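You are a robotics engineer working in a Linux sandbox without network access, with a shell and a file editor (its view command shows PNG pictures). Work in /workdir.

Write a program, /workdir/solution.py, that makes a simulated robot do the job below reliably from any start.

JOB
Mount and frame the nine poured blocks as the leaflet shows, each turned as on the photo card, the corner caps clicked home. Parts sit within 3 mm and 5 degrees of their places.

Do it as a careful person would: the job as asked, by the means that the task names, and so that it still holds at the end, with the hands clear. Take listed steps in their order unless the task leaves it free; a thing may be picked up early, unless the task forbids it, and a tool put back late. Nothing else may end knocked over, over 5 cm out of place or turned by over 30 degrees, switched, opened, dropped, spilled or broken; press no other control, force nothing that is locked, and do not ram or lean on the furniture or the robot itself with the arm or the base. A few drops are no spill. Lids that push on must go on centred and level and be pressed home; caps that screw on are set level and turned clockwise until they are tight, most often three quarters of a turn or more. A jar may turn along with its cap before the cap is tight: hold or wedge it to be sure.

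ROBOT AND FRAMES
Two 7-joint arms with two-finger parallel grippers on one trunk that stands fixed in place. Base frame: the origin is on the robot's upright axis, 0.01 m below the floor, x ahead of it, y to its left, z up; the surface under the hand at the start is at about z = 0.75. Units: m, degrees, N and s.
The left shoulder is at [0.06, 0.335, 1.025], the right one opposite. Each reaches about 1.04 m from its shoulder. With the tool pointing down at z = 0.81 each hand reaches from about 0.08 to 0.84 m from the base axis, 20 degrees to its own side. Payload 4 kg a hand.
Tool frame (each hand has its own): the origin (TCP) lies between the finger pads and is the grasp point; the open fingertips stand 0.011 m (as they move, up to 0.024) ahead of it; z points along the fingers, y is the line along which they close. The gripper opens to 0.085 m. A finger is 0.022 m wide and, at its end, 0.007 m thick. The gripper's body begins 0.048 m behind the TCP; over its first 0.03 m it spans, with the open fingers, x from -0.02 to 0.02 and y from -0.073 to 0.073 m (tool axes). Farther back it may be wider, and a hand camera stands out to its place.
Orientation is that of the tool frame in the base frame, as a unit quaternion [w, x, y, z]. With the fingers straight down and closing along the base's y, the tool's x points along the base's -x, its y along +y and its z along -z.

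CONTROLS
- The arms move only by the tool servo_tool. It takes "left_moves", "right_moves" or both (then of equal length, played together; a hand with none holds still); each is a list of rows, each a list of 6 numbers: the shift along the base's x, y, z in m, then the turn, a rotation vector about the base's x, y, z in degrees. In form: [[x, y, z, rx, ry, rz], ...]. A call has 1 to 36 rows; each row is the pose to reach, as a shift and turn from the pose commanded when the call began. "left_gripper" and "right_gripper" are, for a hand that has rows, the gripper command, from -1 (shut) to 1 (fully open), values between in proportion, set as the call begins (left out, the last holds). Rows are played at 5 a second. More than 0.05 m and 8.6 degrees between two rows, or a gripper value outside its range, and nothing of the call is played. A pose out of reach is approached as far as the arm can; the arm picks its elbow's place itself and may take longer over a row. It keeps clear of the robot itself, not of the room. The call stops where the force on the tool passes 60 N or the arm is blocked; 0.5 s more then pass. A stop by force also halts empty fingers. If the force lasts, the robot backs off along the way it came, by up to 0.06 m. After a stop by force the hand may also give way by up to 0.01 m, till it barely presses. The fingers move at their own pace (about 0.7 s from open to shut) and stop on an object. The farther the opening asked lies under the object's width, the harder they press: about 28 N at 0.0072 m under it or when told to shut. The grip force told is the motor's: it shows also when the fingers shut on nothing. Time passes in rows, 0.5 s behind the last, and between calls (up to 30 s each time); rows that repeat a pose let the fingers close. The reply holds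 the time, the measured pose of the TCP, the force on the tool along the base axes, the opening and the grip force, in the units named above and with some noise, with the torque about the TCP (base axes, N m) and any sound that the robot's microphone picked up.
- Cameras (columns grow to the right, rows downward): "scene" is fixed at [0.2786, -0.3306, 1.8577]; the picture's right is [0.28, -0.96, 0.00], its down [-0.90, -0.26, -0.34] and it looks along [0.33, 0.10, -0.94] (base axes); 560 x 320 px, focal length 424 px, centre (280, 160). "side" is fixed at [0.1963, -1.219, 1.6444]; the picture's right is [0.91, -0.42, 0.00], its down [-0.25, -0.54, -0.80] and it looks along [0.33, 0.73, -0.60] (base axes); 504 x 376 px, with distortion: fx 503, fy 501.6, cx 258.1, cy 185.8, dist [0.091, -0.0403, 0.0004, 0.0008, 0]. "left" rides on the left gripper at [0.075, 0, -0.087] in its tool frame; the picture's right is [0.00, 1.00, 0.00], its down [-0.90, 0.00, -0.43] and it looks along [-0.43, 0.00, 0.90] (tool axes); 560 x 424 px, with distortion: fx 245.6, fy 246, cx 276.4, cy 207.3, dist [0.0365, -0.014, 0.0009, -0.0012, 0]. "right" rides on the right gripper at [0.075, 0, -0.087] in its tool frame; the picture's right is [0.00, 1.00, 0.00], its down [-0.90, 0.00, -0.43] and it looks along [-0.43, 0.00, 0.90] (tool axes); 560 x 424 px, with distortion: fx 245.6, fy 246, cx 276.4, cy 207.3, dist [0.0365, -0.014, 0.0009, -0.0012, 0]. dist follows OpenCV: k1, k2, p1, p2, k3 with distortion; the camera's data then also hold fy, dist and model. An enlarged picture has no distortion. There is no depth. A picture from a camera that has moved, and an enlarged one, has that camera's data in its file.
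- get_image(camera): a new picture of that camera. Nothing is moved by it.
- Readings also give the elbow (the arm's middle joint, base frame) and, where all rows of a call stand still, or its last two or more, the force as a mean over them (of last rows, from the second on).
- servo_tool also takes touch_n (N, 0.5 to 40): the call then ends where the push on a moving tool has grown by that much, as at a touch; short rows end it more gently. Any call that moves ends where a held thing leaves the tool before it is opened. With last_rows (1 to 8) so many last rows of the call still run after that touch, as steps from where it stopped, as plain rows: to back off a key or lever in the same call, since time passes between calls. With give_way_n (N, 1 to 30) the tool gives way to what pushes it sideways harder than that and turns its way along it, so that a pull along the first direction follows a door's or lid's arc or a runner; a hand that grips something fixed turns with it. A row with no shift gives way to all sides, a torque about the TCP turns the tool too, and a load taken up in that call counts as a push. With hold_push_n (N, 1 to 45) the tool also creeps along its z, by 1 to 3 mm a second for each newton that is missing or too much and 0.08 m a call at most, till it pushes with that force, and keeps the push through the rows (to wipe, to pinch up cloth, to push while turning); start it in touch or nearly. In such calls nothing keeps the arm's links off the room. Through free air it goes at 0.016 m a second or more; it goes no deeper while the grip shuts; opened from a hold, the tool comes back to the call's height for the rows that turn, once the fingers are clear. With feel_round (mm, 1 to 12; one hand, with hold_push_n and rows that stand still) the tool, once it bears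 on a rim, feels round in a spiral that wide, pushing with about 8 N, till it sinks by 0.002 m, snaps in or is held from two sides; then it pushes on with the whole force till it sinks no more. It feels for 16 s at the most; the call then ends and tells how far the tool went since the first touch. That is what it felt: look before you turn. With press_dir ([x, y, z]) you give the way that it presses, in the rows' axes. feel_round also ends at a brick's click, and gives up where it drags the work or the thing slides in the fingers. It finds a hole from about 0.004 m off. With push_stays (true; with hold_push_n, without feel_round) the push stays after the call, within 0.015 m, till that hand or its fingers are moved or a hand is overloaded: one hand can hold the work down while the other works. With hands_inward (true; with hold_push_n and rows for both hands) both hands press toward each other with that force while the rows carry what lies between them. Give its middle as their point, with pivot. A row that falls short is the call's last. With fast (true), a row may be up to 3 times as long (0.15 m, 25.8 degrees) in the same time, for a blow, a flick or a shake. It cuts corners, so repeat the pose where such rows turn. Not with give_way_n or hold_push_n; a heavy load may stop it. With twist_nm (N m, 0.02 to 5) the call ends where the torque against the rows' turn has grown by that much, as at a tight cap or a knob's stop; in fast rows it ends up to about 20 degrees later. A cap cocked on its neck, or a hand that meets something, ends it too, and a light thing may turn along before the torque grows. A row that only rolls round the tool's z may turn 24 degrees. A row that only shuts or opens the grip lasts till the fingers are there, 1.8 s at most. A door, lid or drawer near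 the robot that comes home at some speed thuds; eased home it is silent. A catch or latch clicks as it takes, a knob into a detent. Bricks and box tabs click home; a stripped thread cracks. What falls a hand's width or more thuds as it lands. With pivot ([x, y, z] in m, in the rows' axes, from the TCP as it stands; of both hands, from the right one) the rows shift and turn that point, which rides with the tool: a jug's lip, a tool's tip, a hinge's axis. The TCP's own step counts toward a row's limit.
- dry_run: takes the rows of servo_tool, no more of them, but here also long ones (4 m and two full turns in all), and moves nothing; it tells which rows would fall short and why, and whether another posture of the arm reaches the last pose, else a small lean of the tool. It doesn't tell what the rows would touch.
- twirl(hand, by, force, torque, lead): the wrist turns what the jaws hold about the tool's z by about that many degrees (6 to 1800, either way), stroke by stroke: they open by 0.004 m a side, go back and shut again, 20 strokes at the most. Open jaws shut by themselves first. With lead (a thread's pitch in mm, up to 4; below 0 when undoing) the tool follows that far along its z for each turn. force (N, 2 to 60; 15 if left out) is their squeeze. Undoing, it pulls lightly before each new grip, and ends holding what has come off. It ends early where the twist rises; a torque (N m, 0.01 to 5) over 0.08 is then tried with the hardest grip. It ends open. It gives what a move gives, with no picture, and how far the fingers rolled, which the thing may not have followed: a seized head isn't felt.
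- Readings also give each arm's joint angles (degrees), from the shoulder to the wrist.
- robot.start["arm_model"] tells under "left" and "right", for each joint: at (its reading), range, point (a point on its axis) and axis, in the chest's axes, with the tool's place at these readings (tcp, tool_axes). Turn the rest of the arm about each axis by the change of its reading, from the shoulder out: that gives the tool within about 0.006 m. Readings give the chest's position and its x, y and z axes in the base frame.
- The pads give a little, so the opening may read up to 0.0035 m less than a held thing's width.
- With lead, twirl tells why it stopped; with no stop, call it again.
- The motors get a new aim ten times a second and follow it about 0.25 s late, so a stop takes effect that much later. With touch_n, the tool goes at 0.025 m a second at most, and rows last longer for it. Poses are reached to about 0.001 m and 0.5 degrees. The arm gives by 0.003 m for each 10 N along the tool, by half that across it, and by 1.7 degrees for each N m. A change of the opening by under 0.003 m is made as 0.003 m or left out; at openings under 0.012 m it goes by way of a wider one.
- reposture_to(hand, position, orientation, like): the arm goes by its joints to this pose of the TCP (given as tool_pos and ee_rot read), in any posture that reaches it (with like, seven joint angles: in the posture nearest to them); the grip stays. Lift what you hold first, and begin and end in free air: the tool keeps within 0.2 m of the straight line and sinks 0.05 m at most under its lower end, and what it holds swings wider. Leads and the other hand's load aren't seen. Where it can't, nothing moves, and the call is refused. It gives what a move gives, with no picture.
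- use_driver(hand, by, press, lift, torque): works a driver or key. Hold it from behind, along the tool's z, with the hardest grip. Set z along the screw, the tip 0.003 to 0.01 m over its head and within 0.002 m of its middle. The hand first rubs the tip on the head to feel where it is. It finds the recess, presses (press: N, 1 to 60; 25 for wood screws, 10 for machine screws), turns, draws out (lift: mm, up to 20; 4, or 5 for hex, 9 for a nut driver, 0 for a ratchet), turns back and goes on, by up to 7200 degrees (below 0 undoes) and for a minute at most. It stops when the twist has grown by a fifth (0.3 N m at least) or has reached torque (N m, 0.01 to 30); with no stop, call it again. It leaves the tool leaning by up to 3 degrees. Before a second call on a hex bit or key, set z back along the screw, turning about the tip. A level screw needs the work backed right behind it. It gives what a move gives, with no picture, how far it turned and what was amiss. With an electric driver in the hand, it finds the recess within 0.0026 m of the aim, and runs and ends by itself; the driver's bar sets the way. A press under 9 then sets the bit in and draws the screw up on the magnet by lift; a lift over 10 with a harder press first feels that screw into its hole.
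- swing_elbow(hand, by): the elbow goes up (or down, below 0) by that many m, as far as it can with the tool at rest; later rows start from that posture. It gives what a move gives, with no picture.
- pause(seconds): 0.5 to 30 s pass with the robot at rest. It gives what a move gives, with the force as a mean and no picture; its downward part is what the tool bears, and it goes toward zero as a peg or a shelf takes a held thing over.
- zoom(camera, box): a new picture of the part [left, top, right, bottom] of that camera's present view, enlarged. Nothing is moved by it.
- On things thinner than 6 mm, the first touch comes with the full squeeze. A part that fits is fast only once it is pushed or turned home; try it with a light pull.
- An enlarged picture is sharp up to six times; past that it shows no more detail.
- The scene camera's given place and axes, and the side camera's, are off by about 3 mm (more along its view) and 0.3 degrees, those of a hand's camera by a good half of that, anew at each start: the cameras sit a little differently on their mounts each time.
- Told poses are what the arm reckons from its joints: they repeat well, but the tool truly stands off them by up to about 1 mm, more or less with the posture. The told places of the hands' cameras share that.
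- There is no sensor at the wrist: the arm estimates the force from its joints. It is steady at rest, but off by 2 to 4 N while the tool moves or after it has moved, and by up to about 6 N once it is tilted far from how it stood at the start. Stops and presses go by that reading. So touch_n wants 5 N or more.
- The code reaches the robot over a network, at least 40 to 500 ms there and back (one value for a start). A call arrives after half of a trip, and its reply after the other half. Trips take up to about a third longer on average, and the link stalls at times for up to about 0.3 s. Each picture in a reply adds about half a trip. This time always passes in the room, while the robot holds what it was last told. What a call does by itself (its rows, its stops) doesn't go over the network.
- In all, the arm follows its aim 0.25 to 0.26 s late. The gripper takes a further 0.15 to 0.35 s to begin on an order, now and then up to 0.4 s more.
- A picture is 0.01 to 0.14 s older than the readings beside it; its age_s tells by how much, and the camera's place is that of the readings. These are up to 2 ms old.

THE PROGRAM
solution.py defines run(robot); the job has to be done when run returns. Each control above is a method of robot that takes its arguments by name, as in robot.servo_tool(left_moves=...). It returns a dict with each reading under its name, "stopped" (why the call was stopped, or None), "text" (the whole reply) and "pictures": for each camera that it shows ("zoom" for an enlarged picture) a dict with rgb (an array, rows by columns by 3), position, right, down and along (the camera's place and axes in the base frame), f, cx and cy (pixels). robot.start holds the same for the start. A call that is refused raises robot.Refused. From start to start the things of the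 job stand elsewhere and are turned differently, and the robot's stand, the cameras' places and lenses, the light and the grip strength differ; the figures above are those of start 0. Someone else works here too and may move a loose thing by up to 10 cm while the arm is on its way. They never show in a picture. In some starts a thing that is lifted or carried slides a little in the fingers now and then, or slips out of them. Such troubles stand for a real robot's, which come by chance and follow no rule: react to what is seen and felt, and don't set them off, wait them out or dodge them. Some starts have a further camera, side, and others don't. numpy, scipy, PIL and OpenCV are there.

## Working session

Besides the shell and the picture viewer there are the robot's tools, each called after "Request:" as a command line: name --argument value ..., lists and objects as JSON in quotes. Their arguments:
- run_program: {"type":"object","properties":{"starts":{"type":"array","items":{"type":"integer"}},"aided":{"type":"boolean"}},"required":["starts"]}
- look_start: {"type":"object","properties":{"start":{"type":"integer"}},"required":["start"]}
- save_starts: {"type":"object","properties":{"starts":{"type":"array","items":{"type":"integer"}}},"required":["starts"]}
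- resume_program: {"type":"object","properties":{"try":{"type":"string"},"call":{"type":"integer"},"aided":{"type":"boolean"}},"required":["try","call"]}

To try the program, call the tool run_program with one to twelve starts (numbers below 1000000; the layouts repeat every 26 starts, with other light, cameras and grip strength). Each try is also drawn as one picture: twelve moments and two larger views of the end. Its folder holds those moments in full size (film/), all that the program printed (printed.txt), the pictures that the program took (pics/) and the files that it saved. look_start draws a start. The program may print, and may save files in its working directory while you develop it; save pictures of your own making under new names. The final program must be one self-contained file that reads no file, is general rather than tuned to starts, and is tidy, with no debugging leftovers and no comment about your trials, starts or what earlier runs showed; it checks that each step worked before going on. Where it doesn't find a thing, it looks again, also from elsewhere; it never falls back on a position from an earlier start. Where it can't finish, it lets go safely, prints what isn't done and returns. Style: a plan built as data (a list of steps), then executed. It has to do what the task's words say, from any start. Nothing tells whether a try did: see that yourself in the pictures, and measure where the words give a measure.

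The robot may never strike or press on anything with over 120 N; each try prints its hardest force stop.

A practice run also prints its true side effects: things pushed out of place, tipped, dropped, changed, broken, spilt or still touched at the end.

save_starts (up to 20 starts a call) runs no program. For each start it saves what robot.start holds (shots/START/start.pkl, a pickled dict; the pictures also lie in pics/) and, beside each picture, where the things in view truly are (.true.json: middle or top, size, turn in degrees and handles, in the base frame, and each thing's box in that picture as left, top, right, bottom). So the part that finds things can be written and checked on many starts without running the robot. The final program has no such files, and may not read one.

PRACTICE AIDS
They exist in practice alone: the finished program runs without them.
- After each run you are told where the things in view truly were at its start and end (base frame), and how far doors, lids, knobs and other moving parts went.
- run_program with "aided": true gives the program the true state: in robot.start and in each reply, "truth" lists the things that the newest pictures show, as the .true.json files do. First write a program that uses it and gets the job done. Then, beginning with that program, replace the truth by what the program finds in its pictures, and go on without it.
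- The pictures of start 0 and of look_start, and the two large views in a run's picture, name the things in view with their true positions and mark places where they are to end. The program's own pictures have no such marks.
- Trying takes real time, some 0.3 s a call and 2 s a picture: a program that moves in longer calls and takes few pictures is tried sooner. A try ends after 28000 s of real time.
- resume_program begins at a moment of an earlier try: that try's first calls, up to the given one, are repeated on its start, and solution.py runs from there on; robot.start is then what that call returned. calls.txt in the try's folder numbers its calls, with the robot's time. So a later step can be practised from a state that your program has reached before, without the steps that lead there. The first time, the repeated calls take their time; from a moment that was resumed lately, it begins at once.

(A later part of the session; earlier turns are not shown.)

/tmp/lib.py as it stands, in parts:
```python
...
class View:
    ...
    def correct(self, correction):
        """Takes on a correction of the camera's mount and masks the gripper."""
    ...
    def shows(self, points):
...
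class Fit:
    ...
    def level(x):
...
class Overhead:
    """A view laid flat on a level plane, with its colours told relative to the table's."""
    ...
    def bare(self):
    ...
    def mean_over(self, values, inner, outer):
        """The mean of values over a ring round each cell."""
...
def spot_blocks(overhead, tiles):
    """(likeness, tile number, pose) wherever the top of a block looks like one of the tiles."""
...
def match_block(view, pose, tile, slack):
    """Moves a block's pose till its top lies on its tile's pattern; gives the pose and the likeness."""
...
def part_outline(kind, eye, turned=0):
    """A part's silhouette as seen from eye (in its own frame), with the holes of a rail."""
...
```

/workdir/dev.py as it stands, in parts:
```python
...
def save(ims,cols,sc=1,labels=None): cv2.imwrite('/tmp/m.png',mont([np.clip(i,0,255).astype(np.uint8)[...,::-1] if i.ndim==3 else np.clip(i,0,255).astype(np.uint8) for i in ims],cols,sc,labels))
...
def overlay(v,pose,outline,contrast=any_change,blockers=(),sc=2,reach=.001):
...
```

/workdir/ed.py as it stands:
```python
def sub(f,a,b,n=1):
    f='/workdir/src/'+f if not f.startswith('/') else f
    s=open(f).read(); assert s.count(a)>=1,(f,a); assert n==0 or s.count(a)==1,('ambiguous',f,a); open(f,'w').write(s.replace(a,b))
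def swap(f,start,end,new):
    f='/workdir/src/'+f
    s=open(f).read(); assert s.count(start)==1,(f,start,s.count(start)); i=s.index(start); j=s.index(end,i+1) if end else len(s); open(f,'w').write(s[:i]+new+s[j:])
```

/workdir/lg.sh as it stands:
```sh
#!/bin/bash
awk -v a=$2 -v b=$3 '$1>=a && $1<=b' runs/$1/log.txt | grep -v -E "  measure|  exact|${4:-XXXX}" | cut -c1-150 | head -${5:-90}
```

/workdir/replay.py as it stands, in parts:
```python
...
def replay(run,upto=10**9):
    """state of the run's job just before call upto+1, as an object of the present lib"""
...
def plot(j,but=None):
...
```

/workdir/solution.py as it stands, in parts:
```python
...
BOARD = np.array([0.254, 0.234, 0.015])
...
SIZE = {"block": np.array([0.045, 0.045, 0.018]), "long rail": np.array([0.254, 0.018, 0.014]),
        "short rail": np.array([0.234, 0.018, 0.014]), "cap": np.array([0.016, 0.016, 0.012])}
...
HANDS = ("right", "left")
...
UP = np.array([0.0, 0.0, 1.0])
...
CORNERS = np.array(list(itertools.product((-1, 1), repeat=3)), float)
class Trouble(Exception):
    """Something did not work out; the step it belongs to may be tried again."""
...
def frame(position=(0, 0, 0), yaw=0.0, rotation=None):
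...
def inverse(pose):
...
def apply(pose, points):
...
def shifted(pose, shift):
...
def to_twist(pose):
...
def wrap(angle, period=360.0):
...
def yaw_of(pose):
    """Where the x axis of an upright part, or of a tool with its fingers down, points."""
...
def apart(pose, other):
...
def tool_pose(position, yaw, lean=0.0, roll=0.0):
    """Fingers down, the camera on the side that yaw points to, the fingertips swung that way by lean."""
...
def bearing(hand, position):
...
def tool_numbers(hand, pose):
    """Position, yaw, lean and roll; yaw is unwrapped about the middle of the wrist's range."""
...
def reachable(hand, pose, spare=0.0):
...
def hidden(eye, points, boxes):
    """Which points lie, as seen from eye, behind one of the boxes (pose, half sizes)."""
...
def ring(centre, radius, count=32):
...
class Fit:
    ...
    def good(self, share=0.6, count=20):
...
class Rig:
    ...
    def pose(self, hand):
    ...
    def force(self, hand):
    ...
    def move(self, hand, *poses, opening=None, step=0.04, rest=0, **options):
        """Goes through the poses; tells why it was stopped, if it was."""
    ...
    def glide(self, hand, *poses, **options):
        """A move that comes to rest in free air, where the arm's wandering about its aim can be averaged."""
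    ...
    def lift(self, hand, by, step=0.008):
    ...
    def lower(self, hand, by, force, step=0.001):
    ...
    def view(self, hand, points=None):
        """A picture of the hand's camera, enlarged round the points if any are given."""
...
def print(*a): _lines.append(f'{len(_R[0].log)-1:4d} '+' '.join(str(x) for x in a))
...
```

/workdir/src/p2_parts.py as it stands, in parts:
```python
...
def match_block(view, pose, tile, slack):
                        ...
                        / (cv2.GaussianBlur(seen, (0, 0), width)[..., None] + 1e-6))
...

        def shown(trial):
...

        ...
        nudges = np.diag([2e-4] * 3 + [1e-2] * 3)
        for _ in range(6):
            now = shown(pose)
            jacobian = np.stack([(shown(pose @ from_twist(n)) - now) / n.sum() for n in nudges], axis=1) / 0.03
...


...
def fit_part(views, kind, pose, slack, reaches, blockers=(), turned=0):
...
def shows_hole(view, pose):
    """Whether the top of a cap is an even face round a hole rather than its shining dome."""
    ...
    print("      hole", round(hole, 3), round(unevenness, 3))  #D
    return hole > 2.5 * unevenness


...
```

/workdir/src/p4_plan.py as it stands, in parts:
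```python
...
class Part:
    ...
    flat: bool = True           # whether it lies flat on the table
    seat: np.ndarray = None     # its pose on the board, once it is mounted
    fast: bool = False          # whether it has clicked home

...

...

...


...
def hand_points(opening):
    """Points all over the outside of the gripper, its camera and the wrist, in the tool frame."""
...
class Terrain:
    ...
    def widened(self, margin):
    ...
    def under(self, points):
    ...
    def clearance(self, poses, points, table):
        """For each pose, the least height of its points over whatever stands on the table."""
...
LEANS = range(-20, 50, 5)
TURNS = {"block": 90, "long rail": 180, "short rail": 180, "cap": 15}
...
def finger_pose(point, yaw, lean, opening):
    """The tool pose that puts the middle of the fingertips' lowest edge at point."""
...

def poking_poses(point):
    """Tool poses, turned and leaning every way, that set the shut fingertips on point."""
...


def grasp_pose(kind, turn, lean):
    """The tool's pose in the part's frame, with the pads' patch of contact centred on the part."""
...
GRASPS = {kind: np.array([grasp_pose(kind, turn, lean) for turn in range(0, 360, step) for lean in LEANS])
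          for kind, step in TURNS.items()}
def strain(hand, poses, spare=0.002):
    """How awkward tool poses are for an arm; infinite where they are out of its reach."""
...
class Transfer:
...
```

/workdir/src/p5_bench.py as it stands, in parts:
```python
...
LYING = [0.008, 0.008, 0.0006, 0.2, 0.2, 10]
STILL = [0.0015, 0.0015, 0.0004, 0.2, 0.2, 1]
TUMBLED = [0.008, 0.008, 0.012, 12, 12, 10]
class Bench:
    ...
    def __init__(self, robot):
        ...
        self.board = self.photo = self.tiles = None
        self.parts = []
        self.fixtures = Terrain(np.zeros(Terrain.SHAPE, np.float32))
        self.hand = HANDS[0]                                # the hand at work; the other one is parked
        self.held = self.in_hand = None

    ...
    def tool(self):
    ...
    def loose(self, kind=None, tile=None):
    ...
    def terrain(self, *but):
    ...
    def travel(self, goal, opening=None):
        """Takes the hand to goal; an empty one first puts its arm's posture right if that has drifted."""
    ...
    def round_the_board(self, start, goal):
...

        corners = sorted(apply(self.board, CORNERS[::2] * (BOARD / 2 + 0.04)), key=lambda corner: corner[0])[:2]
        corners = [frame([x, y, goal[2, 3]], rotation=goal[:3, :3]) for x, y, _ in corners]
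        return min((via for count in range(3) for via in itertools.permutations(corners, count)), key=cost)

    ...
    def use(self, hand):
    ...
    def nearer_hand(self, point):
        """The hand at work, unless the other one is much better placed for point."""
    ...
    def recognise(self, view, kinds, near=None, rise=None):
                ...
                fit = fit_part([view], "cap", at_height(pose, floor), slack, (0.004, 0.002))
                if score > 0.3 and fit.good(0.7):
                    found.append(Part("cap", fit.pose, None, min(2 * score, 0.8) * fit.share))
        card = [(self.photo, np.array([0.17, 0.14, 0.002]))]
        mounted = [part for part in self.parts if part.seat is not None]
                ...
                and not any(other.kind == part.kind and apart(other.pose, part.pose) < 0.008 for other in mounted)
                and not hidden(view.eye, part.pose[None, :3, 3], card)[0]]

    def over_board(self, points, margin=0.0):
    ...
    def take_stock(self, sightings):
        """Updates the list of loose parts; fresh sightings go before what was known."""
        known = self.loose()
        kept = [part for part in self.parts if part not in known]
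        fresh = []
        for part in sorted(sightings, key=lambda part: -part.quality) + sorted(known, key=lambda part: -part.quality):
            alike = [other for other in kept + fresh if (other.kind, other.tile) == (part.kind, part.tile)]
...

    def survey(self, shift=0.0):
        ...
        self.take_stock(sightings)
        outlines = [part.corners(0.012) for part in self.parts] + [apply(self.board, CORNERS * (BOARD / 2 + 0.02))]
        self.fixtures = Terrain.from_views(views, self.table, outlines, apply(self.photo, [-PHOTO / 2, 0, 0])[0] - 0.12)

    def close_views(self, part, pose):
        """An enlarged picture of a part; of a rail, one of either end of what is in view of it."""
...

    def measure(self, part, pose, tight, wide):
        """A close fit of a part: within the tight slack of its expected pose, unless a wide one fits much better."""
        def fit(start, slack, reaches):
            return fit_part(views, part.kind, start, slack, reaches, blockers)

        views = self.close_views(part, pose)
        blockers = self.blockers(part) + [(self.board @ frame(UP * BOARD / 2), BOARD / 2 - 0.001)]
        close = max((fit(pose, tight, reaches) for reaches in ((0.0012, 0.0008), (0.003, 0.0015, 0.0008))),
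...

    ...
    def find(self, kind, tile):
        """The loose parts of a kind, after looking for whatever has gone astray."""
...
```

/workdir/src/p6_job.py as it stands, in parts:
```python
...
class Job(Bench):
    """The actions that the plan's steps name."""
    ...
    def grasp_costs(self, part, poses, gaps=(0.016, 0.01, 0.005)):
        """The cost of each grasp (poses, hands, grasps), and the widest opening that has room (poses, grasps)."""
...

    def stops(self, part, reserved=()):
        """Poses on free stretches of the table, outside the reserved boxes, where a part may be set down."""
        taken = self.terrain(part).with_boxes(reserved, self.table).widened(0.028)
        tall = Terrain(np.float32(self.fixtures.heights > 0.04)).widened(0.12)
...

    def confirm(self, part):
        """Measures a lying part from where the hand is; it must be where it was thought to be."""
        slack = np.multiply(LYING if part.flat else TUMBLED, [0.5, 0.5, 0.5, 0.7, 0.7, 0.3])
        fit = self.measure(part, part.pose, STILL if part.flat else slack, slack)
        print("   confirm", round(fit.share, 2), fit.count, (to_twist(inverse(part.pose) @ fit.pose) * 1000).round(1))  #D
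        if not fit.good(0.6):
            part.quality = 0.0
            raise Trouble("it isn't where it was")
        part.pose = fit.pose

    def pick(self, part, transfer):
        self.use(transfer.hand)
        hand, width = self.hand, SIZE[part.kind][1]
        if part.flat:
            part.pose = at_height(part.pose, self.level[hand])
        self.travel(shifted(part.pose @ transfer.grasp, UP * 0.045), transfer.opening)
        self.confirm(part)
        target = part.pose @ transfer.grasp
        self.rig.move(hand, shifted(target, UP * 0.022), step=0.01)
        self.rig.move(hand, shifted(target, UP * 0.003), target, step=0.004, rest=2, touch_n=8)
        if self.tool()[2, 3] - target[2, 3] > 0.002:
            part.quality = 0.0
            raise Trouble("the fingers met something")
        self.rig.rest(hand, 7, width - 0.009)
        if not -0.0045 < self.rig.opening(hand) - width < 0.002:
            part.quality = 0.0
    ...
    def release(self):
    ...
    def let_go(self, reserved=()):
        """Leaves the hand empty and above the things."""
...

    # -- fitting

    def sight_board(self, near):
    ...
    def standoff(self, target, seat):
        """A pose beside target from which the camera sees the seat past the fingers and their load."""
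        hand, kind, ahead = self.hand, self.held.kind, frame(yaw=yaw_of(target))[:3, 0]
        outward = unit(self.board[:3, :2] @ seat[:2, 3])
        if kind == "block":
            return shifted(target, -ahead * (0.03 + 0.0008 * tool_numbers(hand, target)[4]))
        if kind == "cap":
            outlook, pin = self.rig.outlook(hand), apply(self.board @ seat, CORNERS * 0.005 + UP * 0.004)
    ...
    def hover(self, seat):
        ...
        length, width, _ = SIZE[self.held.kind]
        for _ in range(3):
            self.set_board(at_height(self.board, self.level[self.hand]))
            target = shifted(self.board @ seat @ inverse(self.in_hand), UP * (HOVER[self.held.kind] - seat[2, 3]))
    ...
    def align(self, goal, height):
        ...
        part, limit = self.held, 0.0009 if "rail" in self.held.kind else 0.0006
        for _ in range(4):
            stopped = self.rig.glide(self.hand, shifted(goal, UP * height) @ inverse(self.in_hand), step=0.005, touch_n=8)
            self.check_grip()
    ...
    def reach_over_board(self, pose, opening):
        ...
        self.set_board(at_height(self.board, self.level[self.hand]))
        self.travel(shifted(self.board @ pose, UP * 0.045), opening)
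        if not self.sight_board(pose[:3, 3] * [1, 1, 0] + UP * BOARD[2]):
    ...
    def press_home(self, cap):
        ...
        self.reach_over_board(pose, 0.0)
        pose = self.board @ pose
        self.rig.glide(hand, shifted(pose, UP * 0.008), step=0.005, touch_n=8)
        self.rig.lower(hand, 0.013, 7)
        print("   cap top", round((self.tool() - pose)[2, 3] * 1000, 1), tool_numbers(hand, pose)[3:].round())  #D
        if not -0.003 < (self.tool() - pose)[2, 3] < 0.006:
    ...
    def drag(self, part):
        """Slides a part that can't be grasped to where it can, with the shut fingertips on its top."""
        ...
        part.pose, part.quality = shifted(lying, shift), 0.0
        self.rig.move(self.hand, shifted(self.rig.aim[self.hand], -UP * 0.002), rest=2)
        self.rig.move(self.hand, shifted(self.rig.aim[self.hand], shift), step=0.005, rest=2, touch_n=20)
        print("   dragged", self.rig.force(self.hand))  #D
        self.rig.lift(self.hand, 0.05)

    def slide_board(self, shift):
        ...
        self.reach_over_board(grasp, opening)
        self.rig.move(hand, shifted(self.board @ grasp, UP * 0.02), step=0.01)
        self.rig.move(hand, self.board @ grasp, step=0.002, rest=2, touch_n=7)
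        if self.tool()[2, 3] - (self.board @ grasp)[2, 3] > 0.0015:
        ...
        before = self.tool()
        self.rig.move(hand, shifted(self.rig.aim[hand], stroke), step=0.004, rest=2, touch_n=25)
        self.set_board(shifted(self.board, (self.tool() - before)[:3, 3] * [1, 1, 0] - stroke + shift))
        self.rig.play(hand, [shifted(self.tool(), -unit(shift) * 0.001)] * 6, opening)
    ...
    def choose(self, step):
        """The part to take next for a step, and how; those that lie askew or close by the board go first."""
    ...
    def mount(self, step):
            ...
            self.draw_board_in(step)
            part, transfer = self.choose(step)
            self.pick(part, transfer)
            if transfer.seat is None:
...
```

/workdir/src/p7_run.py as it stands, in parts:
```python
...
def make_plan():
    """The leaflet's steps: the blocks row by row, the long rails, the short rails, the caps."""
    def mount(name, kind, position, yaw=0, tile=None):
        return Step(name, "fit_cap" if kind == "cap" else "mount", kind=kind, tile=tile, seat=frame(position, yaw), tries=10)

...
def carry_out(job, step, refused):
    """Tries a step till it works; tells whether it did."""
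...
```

View /tmp/m.png

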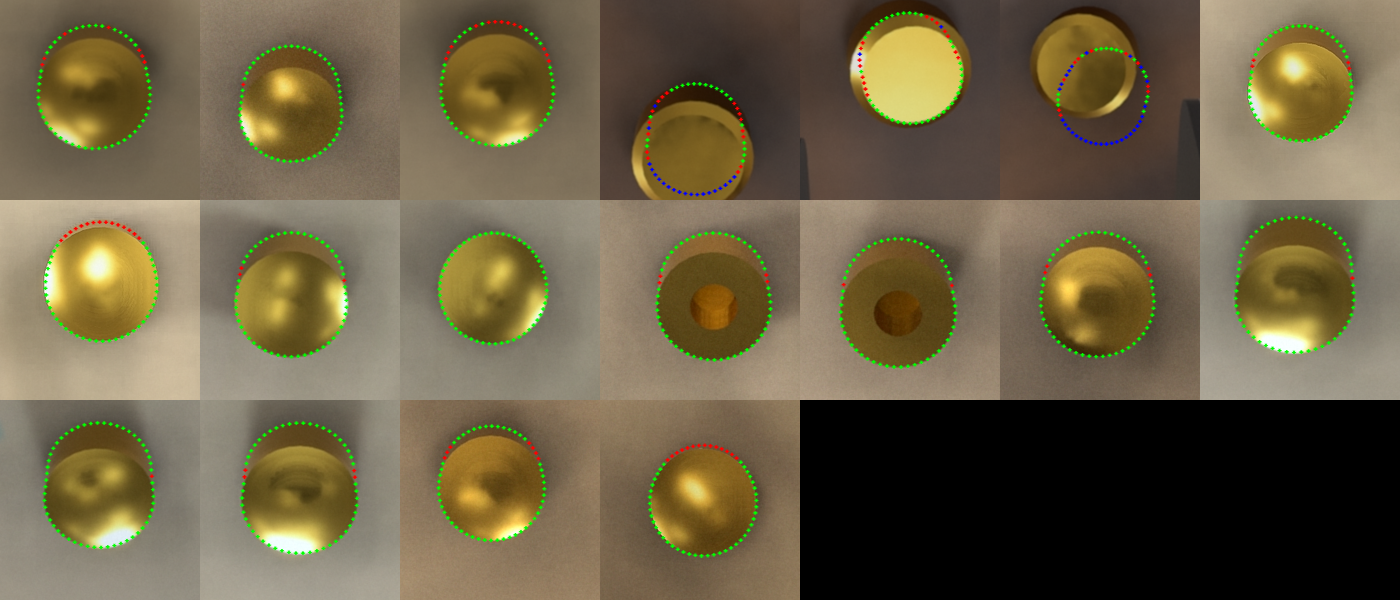

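```bash
cd /workdir && python3 - <<'E'
from ed import *
sub('p2_parts.py','return hole > 2.5 * unevenness','return hole > 3 * unevenness')
sub('p4_plan.py','''    seat: np.ndarray = None     # its pose''','''    turned: int = 0             # by how many quarter turns it is overturned
    seat: np.ndarray = None     # its pose''')
f='p5_bench.py'
sub(f,'''        self.parts = []
''','''        self.parts = []
        self.phantoms = []                                  # sightings that a close look didn't bear out
''')
sub(f,'''        corners = [frame([x, y, goal[2, 3]], rotation=goal[:3, :3]) for x, y, _ in corners]
''','''        yaw, lean = tool_numbers(self.hand, goal)[3:5]
        choices = [[tool_pose([x, y, goal[2, 3]], yaw, lean + change) for change in sorted(range(-30, 31, 5), key=abs)]
                   for x, y, _ in corners]
        corners = [next((pose for pose in poses if reachable(self.hand, pose, 0.01)), poses[0]) for poses in choices]
''')
sub(f,'''                if score > 0.3 and fit.good(0.7):
                    found.append(Part("cap", fit.pose, None, min(2 * score, 0.8) * fit.share))
''','''                foreign = (self.fixtures.under(ring(fit.pose[:3, 3], 0.02)[:, :3]) > 0).mean()
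                if score > 0.3 and fit.good(0.6) and (foreign < 0.4 if rise is None else self.over_board(pose[:3, 3], 0.01)):
                    found.append(Part("cap", fit.pose, None, min(2 * score, 0.8) * fit.share * (1 - foreign / 2)))
''')
sub(f,'''                and not hidden(view.eye, part.pose''','''                and sum(kind == part.kind and apart(pose, part.pose) < 0.015 for kind, pose in self.phantoms) < 3
                and not hidden(view.eye, part.pose''')
sub(f,'''        known = self.loose()
''','''        def support(part):
            agreeing = sum(other.kind == part.kind and apart(other.pose, part.pose) < 0.007 for other in sightings)
            return part.quality * min(agreeing, 3) ** 0.5

        known = self.loose()
''')
sub(f,'sorted(sightings, key=lambda part: -part.quality)','sorted(sightings, key=support, reverse=True)')
sub(f,'''        outlines = [part.corners(0.012) for part in self.parts] + [apply(self.board, CORNERS * (BOARD / 2 + 0.02))]
''','''        outlines = [part.corners(0.012) for part in self.parts if part.kind != "cap"]
        outlines.append(apply(self.board, CORNERS * (BOARD / 2 + 0.02)))
''')
sub(f,'def measure(self, part, pose, tight, wide):','def measure(self, part, pose, tight, wide, views=None):')
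sub(f,'''        views = self.close_views(part, pose)
''','''        views = views or self.close_views(part, pose)
''')
sub(f,'start, slack, reaches, blockers)','start, slack, reaches, blockers, part.turned)')
f='p6_job.py'
swap(f,'    def confirm(self','    def pick(','''    def confirm(self, part):
        """Measures a lying part from where the hand is; it must lie where and as it was thought to."""
        views = self.close_views(part, part.pose)
        slack = np.multiply(LYING if part.flat else TUMBLED, [0.5, 0.5, 0.5, 0.7, 0.7, 0.3])
        turned, fit = part.turned, self.measure(part, part.pose, STILL if part.flat else slack, slack, views)
        if fit.share < 0.85 and part.kind == "cap":
            for other, yaw in [(0, 0)] + [(1, yaw) for yaw in range(0, 360, 30)]:
                trial = fit_part(views, "cap", part.pose @ frame(yaw=yaw), np.r_[slack[:5], 15], (0.004, 0.002, 0.001), turned=other)
                if trial.share > fit.share + 0.1 * (other != turned):
                    turned, fit = other, trial
        if part.kind == "cap" and turned != 1:
            turned = 2 * shows_hole(views[0], fit.pose)
        print("   confirm", turned, round(fit.share, 2), fit.count, (to_twist(inverse(part.pose) @ fit.pose) * 1000).round(1))  #D
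        if not fit.good(0.6):
            part.quality = 0.0
            self.phantoms.append((part.kind, part.pose))
            raise Trouble("it isn't where it was")
        changed = turned != part.turned or abs(wrap(yaw_of(fit.pose) - yaw_of(part.pose))) > 15
        part.pose, part.turned = fit.pose, turned
        if changed:
            raise Trouble("it lies another way round")

''')
sub(f,'if not -0.0045 < self','if not -0.005 < self')
sub(f,'''    # -- fitting
''','''    def turn_cap(self, cap):
        """Takes an overturned cap, swings it by most of a quarter turn and lets it settle on the table."""
        (cost,), (openings,) = self.grasp_costs(cap, [cap.pose])
        turns, leans = np.array(list(itertools.product(range(0, 360, TURNS["cap"]), LEANS))).T
        ends = np.where(turns == 0 if cap.turned == 1 else leans < 15, 62, -32)
        swing = np.where((turns % 180 == 0) | (cap.turned == 2), abs(ends - leans), 0)
        cost = cost + np.where(swing > (45 if cap.turned == 1 else 75), (90 - swing) / 10, np.inf)
        if not np.isfinite(cost.min()):
            return self.drag(cap)
        hand, grasp = np.unravel_index(cost.argmin(), cost.shape)
        self.pick(cap, Transfer(HANDS[hand], GRASPS["cap"][grasp], openings[grasp]))
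        spots = self.stops(cap, room=0.05)[:, :3, 3]
        poses = np.array([frame(spot) for spot in spots])[:, None] @ [
            finger_pose(UP * 0.006, yaw, ends[grasp], SIZE["cap"][1]) for yaw in range(0, 360, 20)]
        poses, points = poses.reshape(-1, 4, 4), hand_points(0.03)
        cost = strain(self.hand, poses, 0.01) + 8 * np.linalg.norm((poses - cap.pose)[:, :2, 3], axis=1)
        poses = poses[np.argsort(cost)[:min(np.isfinite(cost).sum(), 500)]]
        free = ((self.terrain().widened(0.015).clearance(poses, points, self.table) > 0.015)
                & (self.fixtures.widened(0.03).clearance(poses, points, self.table) > 0.12))
        if not free.any():
            raise Trouble("there is no room to turn it")
        print("   turn", cap.turned, leans[grasp], tool_numbers(self.hand, poses[free.argmax()]).round(3))  #D
        self.travel(shifted(poses[free.argmax()], UP * 0.008))
        self.rig.lower(self.hand, 0.018, 6)
        cap.quality = 0.0
        return self.release()

    # -- fitting
''')
sub(f,'def stops(self, part, reserved=()):','def stops(self, part, reserved=(), room=0.028):')
sub(f,'.widened(0.028)','.widened(room)')
sub(f,'''            return shifted(target, -ahead * (0.03 + 0.0008 * tool_numbers(hand, target)[4]))
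''','''            return drawn_back(target)
''')
sub(f,'''        hand, kind, ahead = self.hand, self.held.kind, frame(yaw=yaw_of(target))[:3, 0]
''','''        hand, kind = self.hand, self.held.kind
''')
sub('p4_plan.py','''def poking_poses(''','''def drawn_back(pose):
    """A tool pose, moved back so that the fingers don't hide what is below it."""
    ahead = frame(yaw=yaw_of(pose))[:3, 0]
    return shifted(pose, -ahead * (0.03 + 0.05 * pose[:3, 2] @ ahead))


def poking_poses(''')
sub(f,'self.travel(shifted(self.board @ pose, UP * 0.045), opening)','self.travel(drawn_back(shifted(self.board @ pose, UP * 0.045)), opening)')
sub(f,'''        pose = self.board @ pose
        self.rig.glide(hand, shifted(pose, UP * 0.008), step=0.005, touch_n=8)
''','''        pose = self.board @ pose
        self.rig.move(hand, shifted(pose, UP * 0.02), step=0.012)
        self.rig.glide(hand, shifted(pose, UP * 0.008), step=0.005, touch_n=8)
''')
sub(f,'''        self.rig.move(self.hand, shifted(self.rig.aim[self.hand], -UP * 0.002), rest=2)
        self.rig.move(self.hand, shifted(self.rig.aim[self.hand], shift), step=0.005, rest=2, touch_n=20)
        print("   dragged", self.rig.force(self.hand))  #D
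        self.rig.lift(self.hand, 0.05)
''','''        self.stroke(shift, 0.006)
        self.rig.lift(self.hand, 0.05)

    def stroke(self, shift, depth):
        """Moves the hand along the table while its aim lies that deep under what it bears on."""
        self.rig.move(self.hand, shifted(self.rig.aim[self.hand], -UP * depth), step=0.003, rest=2)
        self.rig.move(self.hand, shifted(self.rig.aim[self.hand], shift), step=0.004, rest=3, touch_n=25)
        print("   dragged", self.rig.force(self.hand))  #D
        self.rig.move(self.hand, self.tool(), step=0.003, rest=2)
''')
sub(f,'''        self.rig.move(hand, shifted(self.rig.aim[hand], stroke), step=0.004, rest=2, touch_n=25)
''','''        self.stroke(stroke, 0.007 if empty else 0.003)
''')
sub(f,'''        self.rig.move(hand, shifted(self.board @ grasp, UP * 0.02), step=0.01)
''','''        self.rig.move(hand, shifted(self.board @ grasp, UP * 0.025), step=0.01)
''')
sub(f,'''        for _ in range(3):
            if comfortable''','''        for _ in range(4):
            if comfortable''')
sub(f,'''            part, transfer = self.choose(step)
''','''            overturned = [part for part in self.find(step.kind, step.tile) if part.turned]
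            if overturned:
                self.turn_cap(overturned[0])
                continue
            part, transfer = self.choose(step)
''')
sub(f,'''        for _ in range(6):
            if self.mounted''','''        for _ in range(8):
            if self.mounted''')
sub('p7_run.py','tries=10','tries=16')
E
cat > exp2.py <<'E'

def _exp(robot):
    job, plan = Job(robot), make_plan()
    for st in plan[:5]: carry_out(job, st, robot.Refused)
    for k in range(14):
        try:
            job.let_go()
            caps=job.find('cap',None); cap=min(caps,key=lambda c:apart(c.pose,job.tool() if k else frame([.57,.3,0])))
            print('cap:',cap.pose[:2,3].round(3),cap.turned,round(cap.quality,2),[(t['centre'],t['tilt']) for t in robot.log[-1][2]['truth'] if 'cap' in t['name']])
            if cap.turned:
                if k<4 and cap.turned==1:
                    cap.pose=cap.pose@frame(yaw=180); keep=job.confirm; job.confirm=lambda p:None
                    try: job.turn_cap(cap)
                    finally: job.confirm=keep
                else: job.turn_cap(cap)
            else:
                job.use(job.nearer_hand(cap.pose[:3,3]))
                job.travel(shifted(cap.pose@grasp_pose('cap',bearing(job.hand,cap.pose[:3,3])-yaw_of(cap.pose),5),UP*.045),.032); job.confirm(cap)
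                print('upright: knock it over')
                cap.turned=2; keep=job.confirm; job.confirm=lambda p:None
                try: job.turn_cap(cap)
                finally: job.confirm=keep
        except Trouble as e: print('trouble:',e)
_run=_exp
E
./build.sh; cat exp2.py >> solution.py
```

```text
(no output)
```

Request:
run_program --starts '[0,14]' --aided true

```text
start 0: the program ran to its end; ended at 461 s after 184 calls; force stops 0; side effects: none; picture: runs/016_start0/film.png
truly, at the start (base frame, m): backing board middle [0.519, -0.177, 0.768], turned 86.0 degrees; purple poured block middle [0.61, -0.53, 0.759], turned -1.0 degrees; pink poured block middle [0.773, -0.561, 0.759], turned 131.0 degrees; red poured block middle [0.476, -0.534, 0.759], turned 49.0 degrees; blue poured block middle [0.795, -0.428, 0.759], turned -161.0 degrees; white poured block middle [0.692, -0.442, 0.759], turned 78.0 degrees; orange poured block middle [0.737, -0.143, 0.759], turned -115.0 degrees; teal poured block middle [0.567, -0.446, 0.759], turned -105.0 degrees; green poured block middle [0.783, -0.241, 0.759], turned 161.0 degrees; yellow poured block middle [0.434, -0.349, 0.759], turned -166.0 degrees; long frame rail middle [0.64, 0.013, 0.757], turned 176.0 degrees; short frame rail middle [0.673, 0.052, 0.757], turned -1.0 degrees; long frame rail middle [0.698, 0.101, 0.757], turned -8.0 degrees; short frame rail middle [0.801, 0.169, 0.757], turned 3.0 degrees; corner cap middle [0.568, 0.303, 0.756], turned 42.0 degrees; corner cap middle [0.767, 0.293, 0.756], turned 167.0 degrees
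truly, at the end (base frame, m): backing board middle [0.519, -0.177, 0.768], turned 86.0 degrees; purple poured block middle [0.61, -0.53, 0.759], turned -1.0 degrees; pink poured block middle [0.773, -0.561, 0.759], turned 131.0 degrees; red poured block middle [0.476, -0.534, 0.759], turned 49.0 degrees; blue poured block middle [0.795, -0.428, 0.759], turned -161.0 degrees; white poured block middle [0.692, -0.442, 0.759], turned 78.0 degrees; orange poured block middle [0.737, -0.143, 0.759], turned -115.0 degrees; teal poured block middle [0.567, -0.446, 0.759], turned -105.0 degrees; green poured block middle [0.783, -0.241, 0.759], turned 161.0 degrees; yellow poured block middle [0.434, -0.349, 0.759], turned -166.0 degrees; long frame rail middle [0.64, 0.013, 0.757], turned 176.0 degrees; short frame rail middle [0.673, 0.052, 0.757], turned -1.0 degrees; long frame rail middle [0.698, 0.101, 0.757], turned -8.0 degrees; short frame rail middle [0.801, 0.169, 0.757], turned 3.0 degrees; corner cap middle [0.6, 0.275, 0.756], turned 131.0 degrees; corner cap middle [0.767, 0.293, 0.756], turned 167.0 degrees
 0.756], 0)]
 139 trouble: it lies another way round
 139 cap: [0.602 0.275] 0 0.78 [([0.601, 0.275, 0.756], 0), ([0.767, 0.293, 0.756], 0)]
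 141 upright: knock it over
 145 trouble: there is no room to turn it
 152 cap: [0.6   0.275] 2 0.78 [([0.6, 0.275, 0.756], 0), ([0.767, 0.293, 0.756], 0)]
 154 trouble: it lies another way round
 154 cap: [0.601 0.275] 0 0.78 [([0.6, 0.275, 0.756], 0), ([0.767, 0.293, 0.756], 0)]
 156 upright: knock it over
 160 trouble: there is no room to turn it
 167 cap: [0.6   0.275] 2 0.78 [([0.6, 0.275, 0.756], 0), ([0.767, 0.293, 0.756], 0)]
 169 trouble: it lies another way round
 169 cap: [0.601 0.275] 0 0.78 [([0.6, 0.275, 0.756], 0), ([0.767, 0.293, 0.756], 0)]
 171 upright: knock it over
 175 trouble: there is no room to turn it
 182 cap: [0.601 0.275] 2 0.78 [([0.6, 0.275, 0.756], 0), ([0.767, 0.293, 0.756], 0)]
 184 trouble: it lies another way round

start 14: the program ran to its end; ended at 768 s after 231 calls; force stops 0; side effects: none; picture: runs/016_start14/film.png
truly, at the start (base frame, m): backing board middle [0.595, -0.03, 0.767], turned -89.0 degrees; purple poured block middle [0.583, -0.478, 0.758], turned 13.0 degrees; pink poured block middle [0.392, -0.251, 0.758], turned -25.0 degrees; red poured block middle [0.591, -0.273, 0.758], turned 21.0 degrees; blue poured block middle [0.801, -0.369, 0.758], turned -180.0 degrees; white poured block middle [0.695, -0.325, 0.758], turned 25.0 degrees; orange poured block middle [0.563, -0.381, 0.758], turned 160.0 degrees; teal poured block middle [0.72, -0.498, 0.758], turned 62.0 degrees; green poured block middle [0.766, -0.238, 0.758], turned -134.0 degrees; yellow poured block middle [0.502, -0.244, 0.758], turned -131.0 degrees; long frame rail middle [0.677, 0.13, 0.756], turned 5.0 degrees; short frame rail middle [0.508, 0.422, 0.756], turned 2.0 degrees; long frame rail middle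 [0.595, 0.207, 0.756], turned -11.0 degrees; short frame rail middle [0.586, 0.297, 0.756], turned 178.0 degrees; corner cap middle [0.65, 0.353, 0.755], turned -109.0 degrees; corner cap middle [0.459, 0.354, 0.755], turned 24.0 degrees
truly, at the end (base frame, m): backing board middle [0.595, -0.03, 0.767], turned -89.0 degrees; purple poured block middle [0.583, -0.478, 0.758], turned 13.0 degrees; pink poured block middle [0.392, -0.251, 0.758], turned -25.0 degrees; red poured block middle [0.591, -0.273, 0.758], turned 21.0 degrees; blue poured block middle [0.801, -0.369, 0.758], turned -180.0 degrees; white poured block middle [0.695, -0.325, 0.758], turned 25.0 degrees; orange poured block middle [0.563, -0.381, 0.758], turned 160.0 degrees; teal poured block middle [0.72, -0.498, 0.758], turned 62.0 degrees; green poured block middle [0.766, -0.238, 0.758], turned -134.0 degrees; yellow poured block middle [0.502, -0.244, 0.758], turned -131.0 degrees; long frame rail middle [0.677, 0.13, 0.756], turned 5.0 degrees; short frame rail middle [0.508, 0.422, 0.756], turned 2.0 degrees; long frame rail middle [0.595, 0.207, 0.756], turned -11.0 degrees; short frame rail middle [0.586, 0.297, 0.756], turned 178.0 degrees; corner cap middle [0.753, 0.453, 0.757], turned -11.0 degrees; corner cap middle [0.459, 0.354, 0.755], turned 24.0 degrees

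 147 cap: [ 0.322 -0.104] 0 0.67 [([0.753, 0.453, 0.757], 90), ([0.459, 0.354, 0.755], 0)]
 149 trouble: it lies another way round
 149 cap: [ 0.323 -0.104] 1 0.67 [([0.753, 0.453, 0.757], 90), ([0.459, 0.354, 0.755], 0)]
 163 cap: [0.325 0.1  ] 0 0.78 [([0.753, 0.453, 0.757], 90), ([0.459, 0.354, 0.755], 0)]
 165 upright: knock it over
 180 cap: [ 0.322 -0.102] 0 0.68 [([0.753, 0.453, 0.757], 90), ([0.459, 0.354, 0.755], 0)]
 182 trouble: it lies another way round
 182 cap: [ 0.322 -0.102] 1 0.68 [([0.753, 0.453, 0.757], 90), ([0.459, 0.354, 0.755], 0)]
 200 cap: [0.325 0.099] 0 0.78 [([0.753, 0.453, 0.757], 90), ([0.459, 0.354, 0.755], 0)]
 202 upright: knock it over
 217 cap: [ 0.321 -0.101] 0 0.68 [([0.753, 0.453, 0.757], 90), ([0.459, 0.354, 0.755], 0)]
 219 trouble: it lies another way round
 219 cap: [ 0.322 -0.1  ] 1 0.68 [([0.753, 0.453, 0.757], 90), ([0.459, 0.354, 0.755], 0)]
```

```bash
cd /workdir && ./lg.sh 016_start14 75 231 'hole|grip' | sed 's/\[(\[.*//' | head -70; ./lg.sh 016_start0 75 110 'hole|grip' | sed 's/\[(\[.*//' | head -12; python3 - <<'E'
from replay import *
a=plot(replay('runs/016_start0',80)); b=plot(replay('runs/016_start14',80))
save([a,b],2,.7)
E
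```

```text
  77 cap: [0.65  0.353] 0 0.77 
  79    confirm 0 0.96 54 [ 0.   0.3  0.1 -0.3 -0.2  0.1]
  79 upright: knock it over
  83    turn 2 -20 [ 0.747  0.434  0.775 80.    62.     0.   ]
  93 cap: [0.753 0.453] 0 0.65 
  95    confirm 0 0.59 33 [ -0.2   0.6  -0.   -0.1   0.1 -36.5]
  95 trouble: it isn't where it was
  97 cap: [0.72 0.37] 0 0.79 
  99    confirm 0 0.96 54 [ 0.2  0.2  0.1 -0.2 -0.4  0.2]
  99 upright: knock it over
 103    turn 2 -20 [   0.34    -0.095    0.775 -160.      62.       0.   ]
 114 cap: [ 0.323 -0.104] 0 0.7 
 116    confirm 1 0.91 51 [  1.   -0.1   0.1  -0.   -0.6 297.3]
 116 trouble: it lies another way round
 116 cap: [ 0.324 -0.104] 1 0.7 
 119    confirm 1 1.0 56 [-1.4 -0.   0.4  0.  -0.4  8.6]
 122    turn 1 -20 [  0.34    0.095   0.775 160.     62.      0.   ]
 130 cap: [0.326 0.099] 0 0.8 
 132    confirm 0 0.98 55 [-0.2  0.3  0.2  0.3 -0.3  1.6]
 132 upright: knock it over
 137    turn 2 -20 [   0.34    -0.095    0.775 -160.      62.       0.   ]
 147 cap: [ 0.322 -0.104] 0 0.67 
 149    confirm 1 0.91 51 [  1.1   0.    0.1  -0.   -0.5 290.1]
 149 trouble: it lies another way round
 149 cap: [ 0.323 -0.104] 1 0.67 
 152    confirm 1 1.0 56 [-1.5  0.2  0.4  0.  -0.5  7.6]
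 155    turn 1 -20 [  0.34    0.095   0.775 160.     62.      0.   ]
 163 cap: [0.325 0.1  ] 0 0.78 
 165    confirm 0 0.98 55 [-0.2  0.2  0.1  0.1 -0.2  0.8]
 165 upright: knock it over
 170    turn 2 -20 [   0.34    -0.095    0.775 -160.      62.       0.   ]
 180 cap: [ 0.322 -0.102] 0 0.68 
 182    confirm 1 0.91 51 [  0.8   0.2   0.1   0.1  -0.5 427. ]
 182 trouble: it lies another way round
 182 cap: [ 0.322 -0.102] 1 0.68 
 187    confirm 1 1.0 56 [-1.7 -0.   0.5  0.  -0.5  7. ]
 190    turn 1 -20 [  0.34    0.095   0.775 160.     62.      0.   ]
 200 cap: [0.325 0.099] 0 0.78 
 202    confirm 0 0.98 55 [-0.2  0.6  0.2  0.2 -0.5  1.7]
 202 upright: knock it over
 207    turn 2 -20 [   0.34    -0.095    0.775 -160.      62.       0.   ]
 217 cap: [ 0.321 -0.101] 0 0.68 
 219    confirm 1 0.91 51 [  0.8   0.5   0.1  -0.   -0.4 351.5]
 219 trouble: it lies another way round
 219 cap: [ 0.322 -0.1  ] 1 0.68 
 222    confirm 1 1.0 56 [-1.3 -0.2  0.4  0.  -0.5  9.1]
 225    turn 1 -20 [  0.34    0.095   0.775 160.     62.      0.   ]
  79 cap: [0.567 0.303] 0 0.78 
  81    confirm 0 0.95 53 [ 0.3 -0.5  0.2 -0.4 -0.4  1.1]
  81 upright: knock it over
  85 trouble: there is no room to turn it
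  88    held 1.0 28 [ 1.8 -0.8 -0.5 -0.8 -1.4  0.1]
  92 cap: [0.6   0.276] 2 0.78 
  94    confirm 0 0.86 48 [-1.6 -0.8 -0.6 -0.   0.1  0.3]
  94 trouble: it lies another way round
  94 cap: [0.601 0.274] 0 0.78 
  96    confirm 0 0.95 53 [-0.1  1.5  0.3 -0.5  0.3  0.4]
  96 upright: knock it over
 100 trouble: there is no room to turn it
```

View /tmp/m.png

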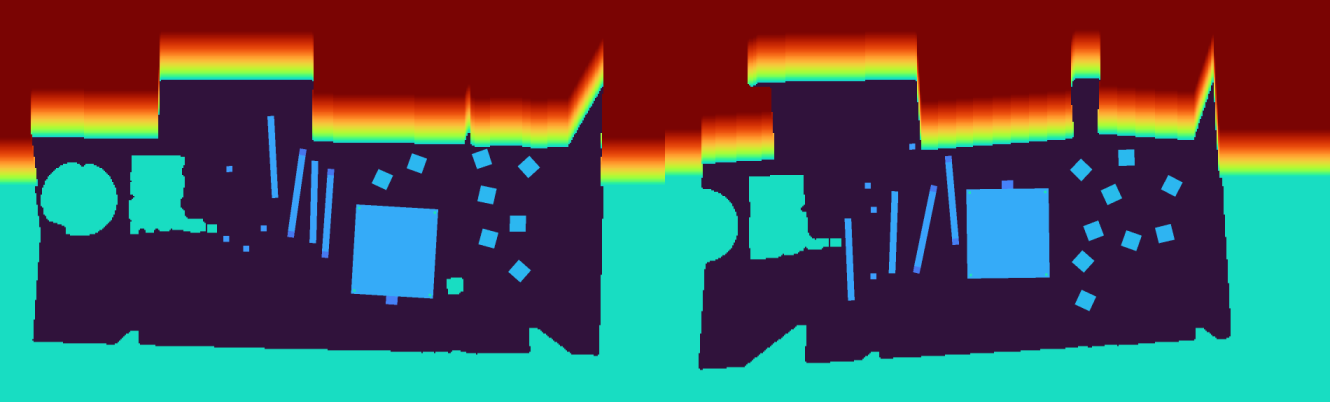

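```bash
cd /workdir && python3 - <<'E'
from replay import *
j=replay('runs/016_start14',94)
V={v.call:v for v in views('runs/016_start14')}; ims=[]
for c,p in ((95,[.753,.453]),(116,[.324,-.104])):
    v=V[c]; v.correct(j.rig.correction[v.hand]); P=frame([*p,j.level[v.hand]])
    F=[fit_part([v],'cap',P@frame(yaw=y),[.004,.004,.0003,.1,.1,15],(.004,.002,.001),turned=1) for y in range(0,360,30)]
    print([(round(f.share,2),round(yaw_of(f.pose))) for f in F]); f=max(F,key=lambda f:f.share)
    ims.append(overlay(v,f.pose,lambda e:part_outline('cap',e,1),sc=2)[212:636,280:840])
j=replay('runs/016_start0',80)
for v in views('runs/016_start0'):
    P=frame([.434,-.349,.75],-76)
    if v.call<79 and v.focal[0]<300 and v.shows(Part('block',P).corners()).all():
        v.correct(j.rig.correction[v.hand])
        o=Overhead(v,.768,P[:3,3],.05); s=spot_blocks(o,{8:j.tiles[8]}); p,l=match_block(v,P,j.tiles[8],LYING)
        print(v.call,v.eye,[round(x[0],2) for x in s],round(l,2),round(fit_part([v],'block',p,LYING,(.002,.001)).share,2),round(float(o.mean_over(o.bare(),0,.02)[25,25]),2))
        if len(ims)<3 and v.call>14: ims.append(v.rgb)
save(ims,3,.8)
E
```

```text
[(0.54, -8), (0.43, 66), (0.45, 89), (0.45, 89), (0.5, 95), (0.36, 150), (0.57, 174), (0.36, -163), (0.48, -97), (0.45, -94), (0.41, -85), (0.39, -43)]
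[(0.91, 21), (0.91, 21), (0.34, 38), (0.41, 96), (0.32, 133), (0.39, 138), (0.61, -163), (0.57, -158), (0.38, -146), (0.34, -88), (0.52, -53), (0.43, -44)]
16 [ 0.4866 -0.1294  1.1383] [0.73] 0.9 0.79 0.04
18 [ 0.4864 -0.4292  1.1393] [0.72, 0.55] 0.89 0.68 0.11
38 [ 0.5022 -0.1409  1.0679] [0.73] 0.92 0.81 0.07
58 [ 0.5594 -0.2695  0.96  ] [0.74] 0.93 0.85 0.06
64 [ 0.4662 -0.1096  1.139 ] [0.74] 0.9 0.82 0.04
66 [ 0.4717 -0.4101  1.1395] [0.71] 0.89 0.73 0.09
```

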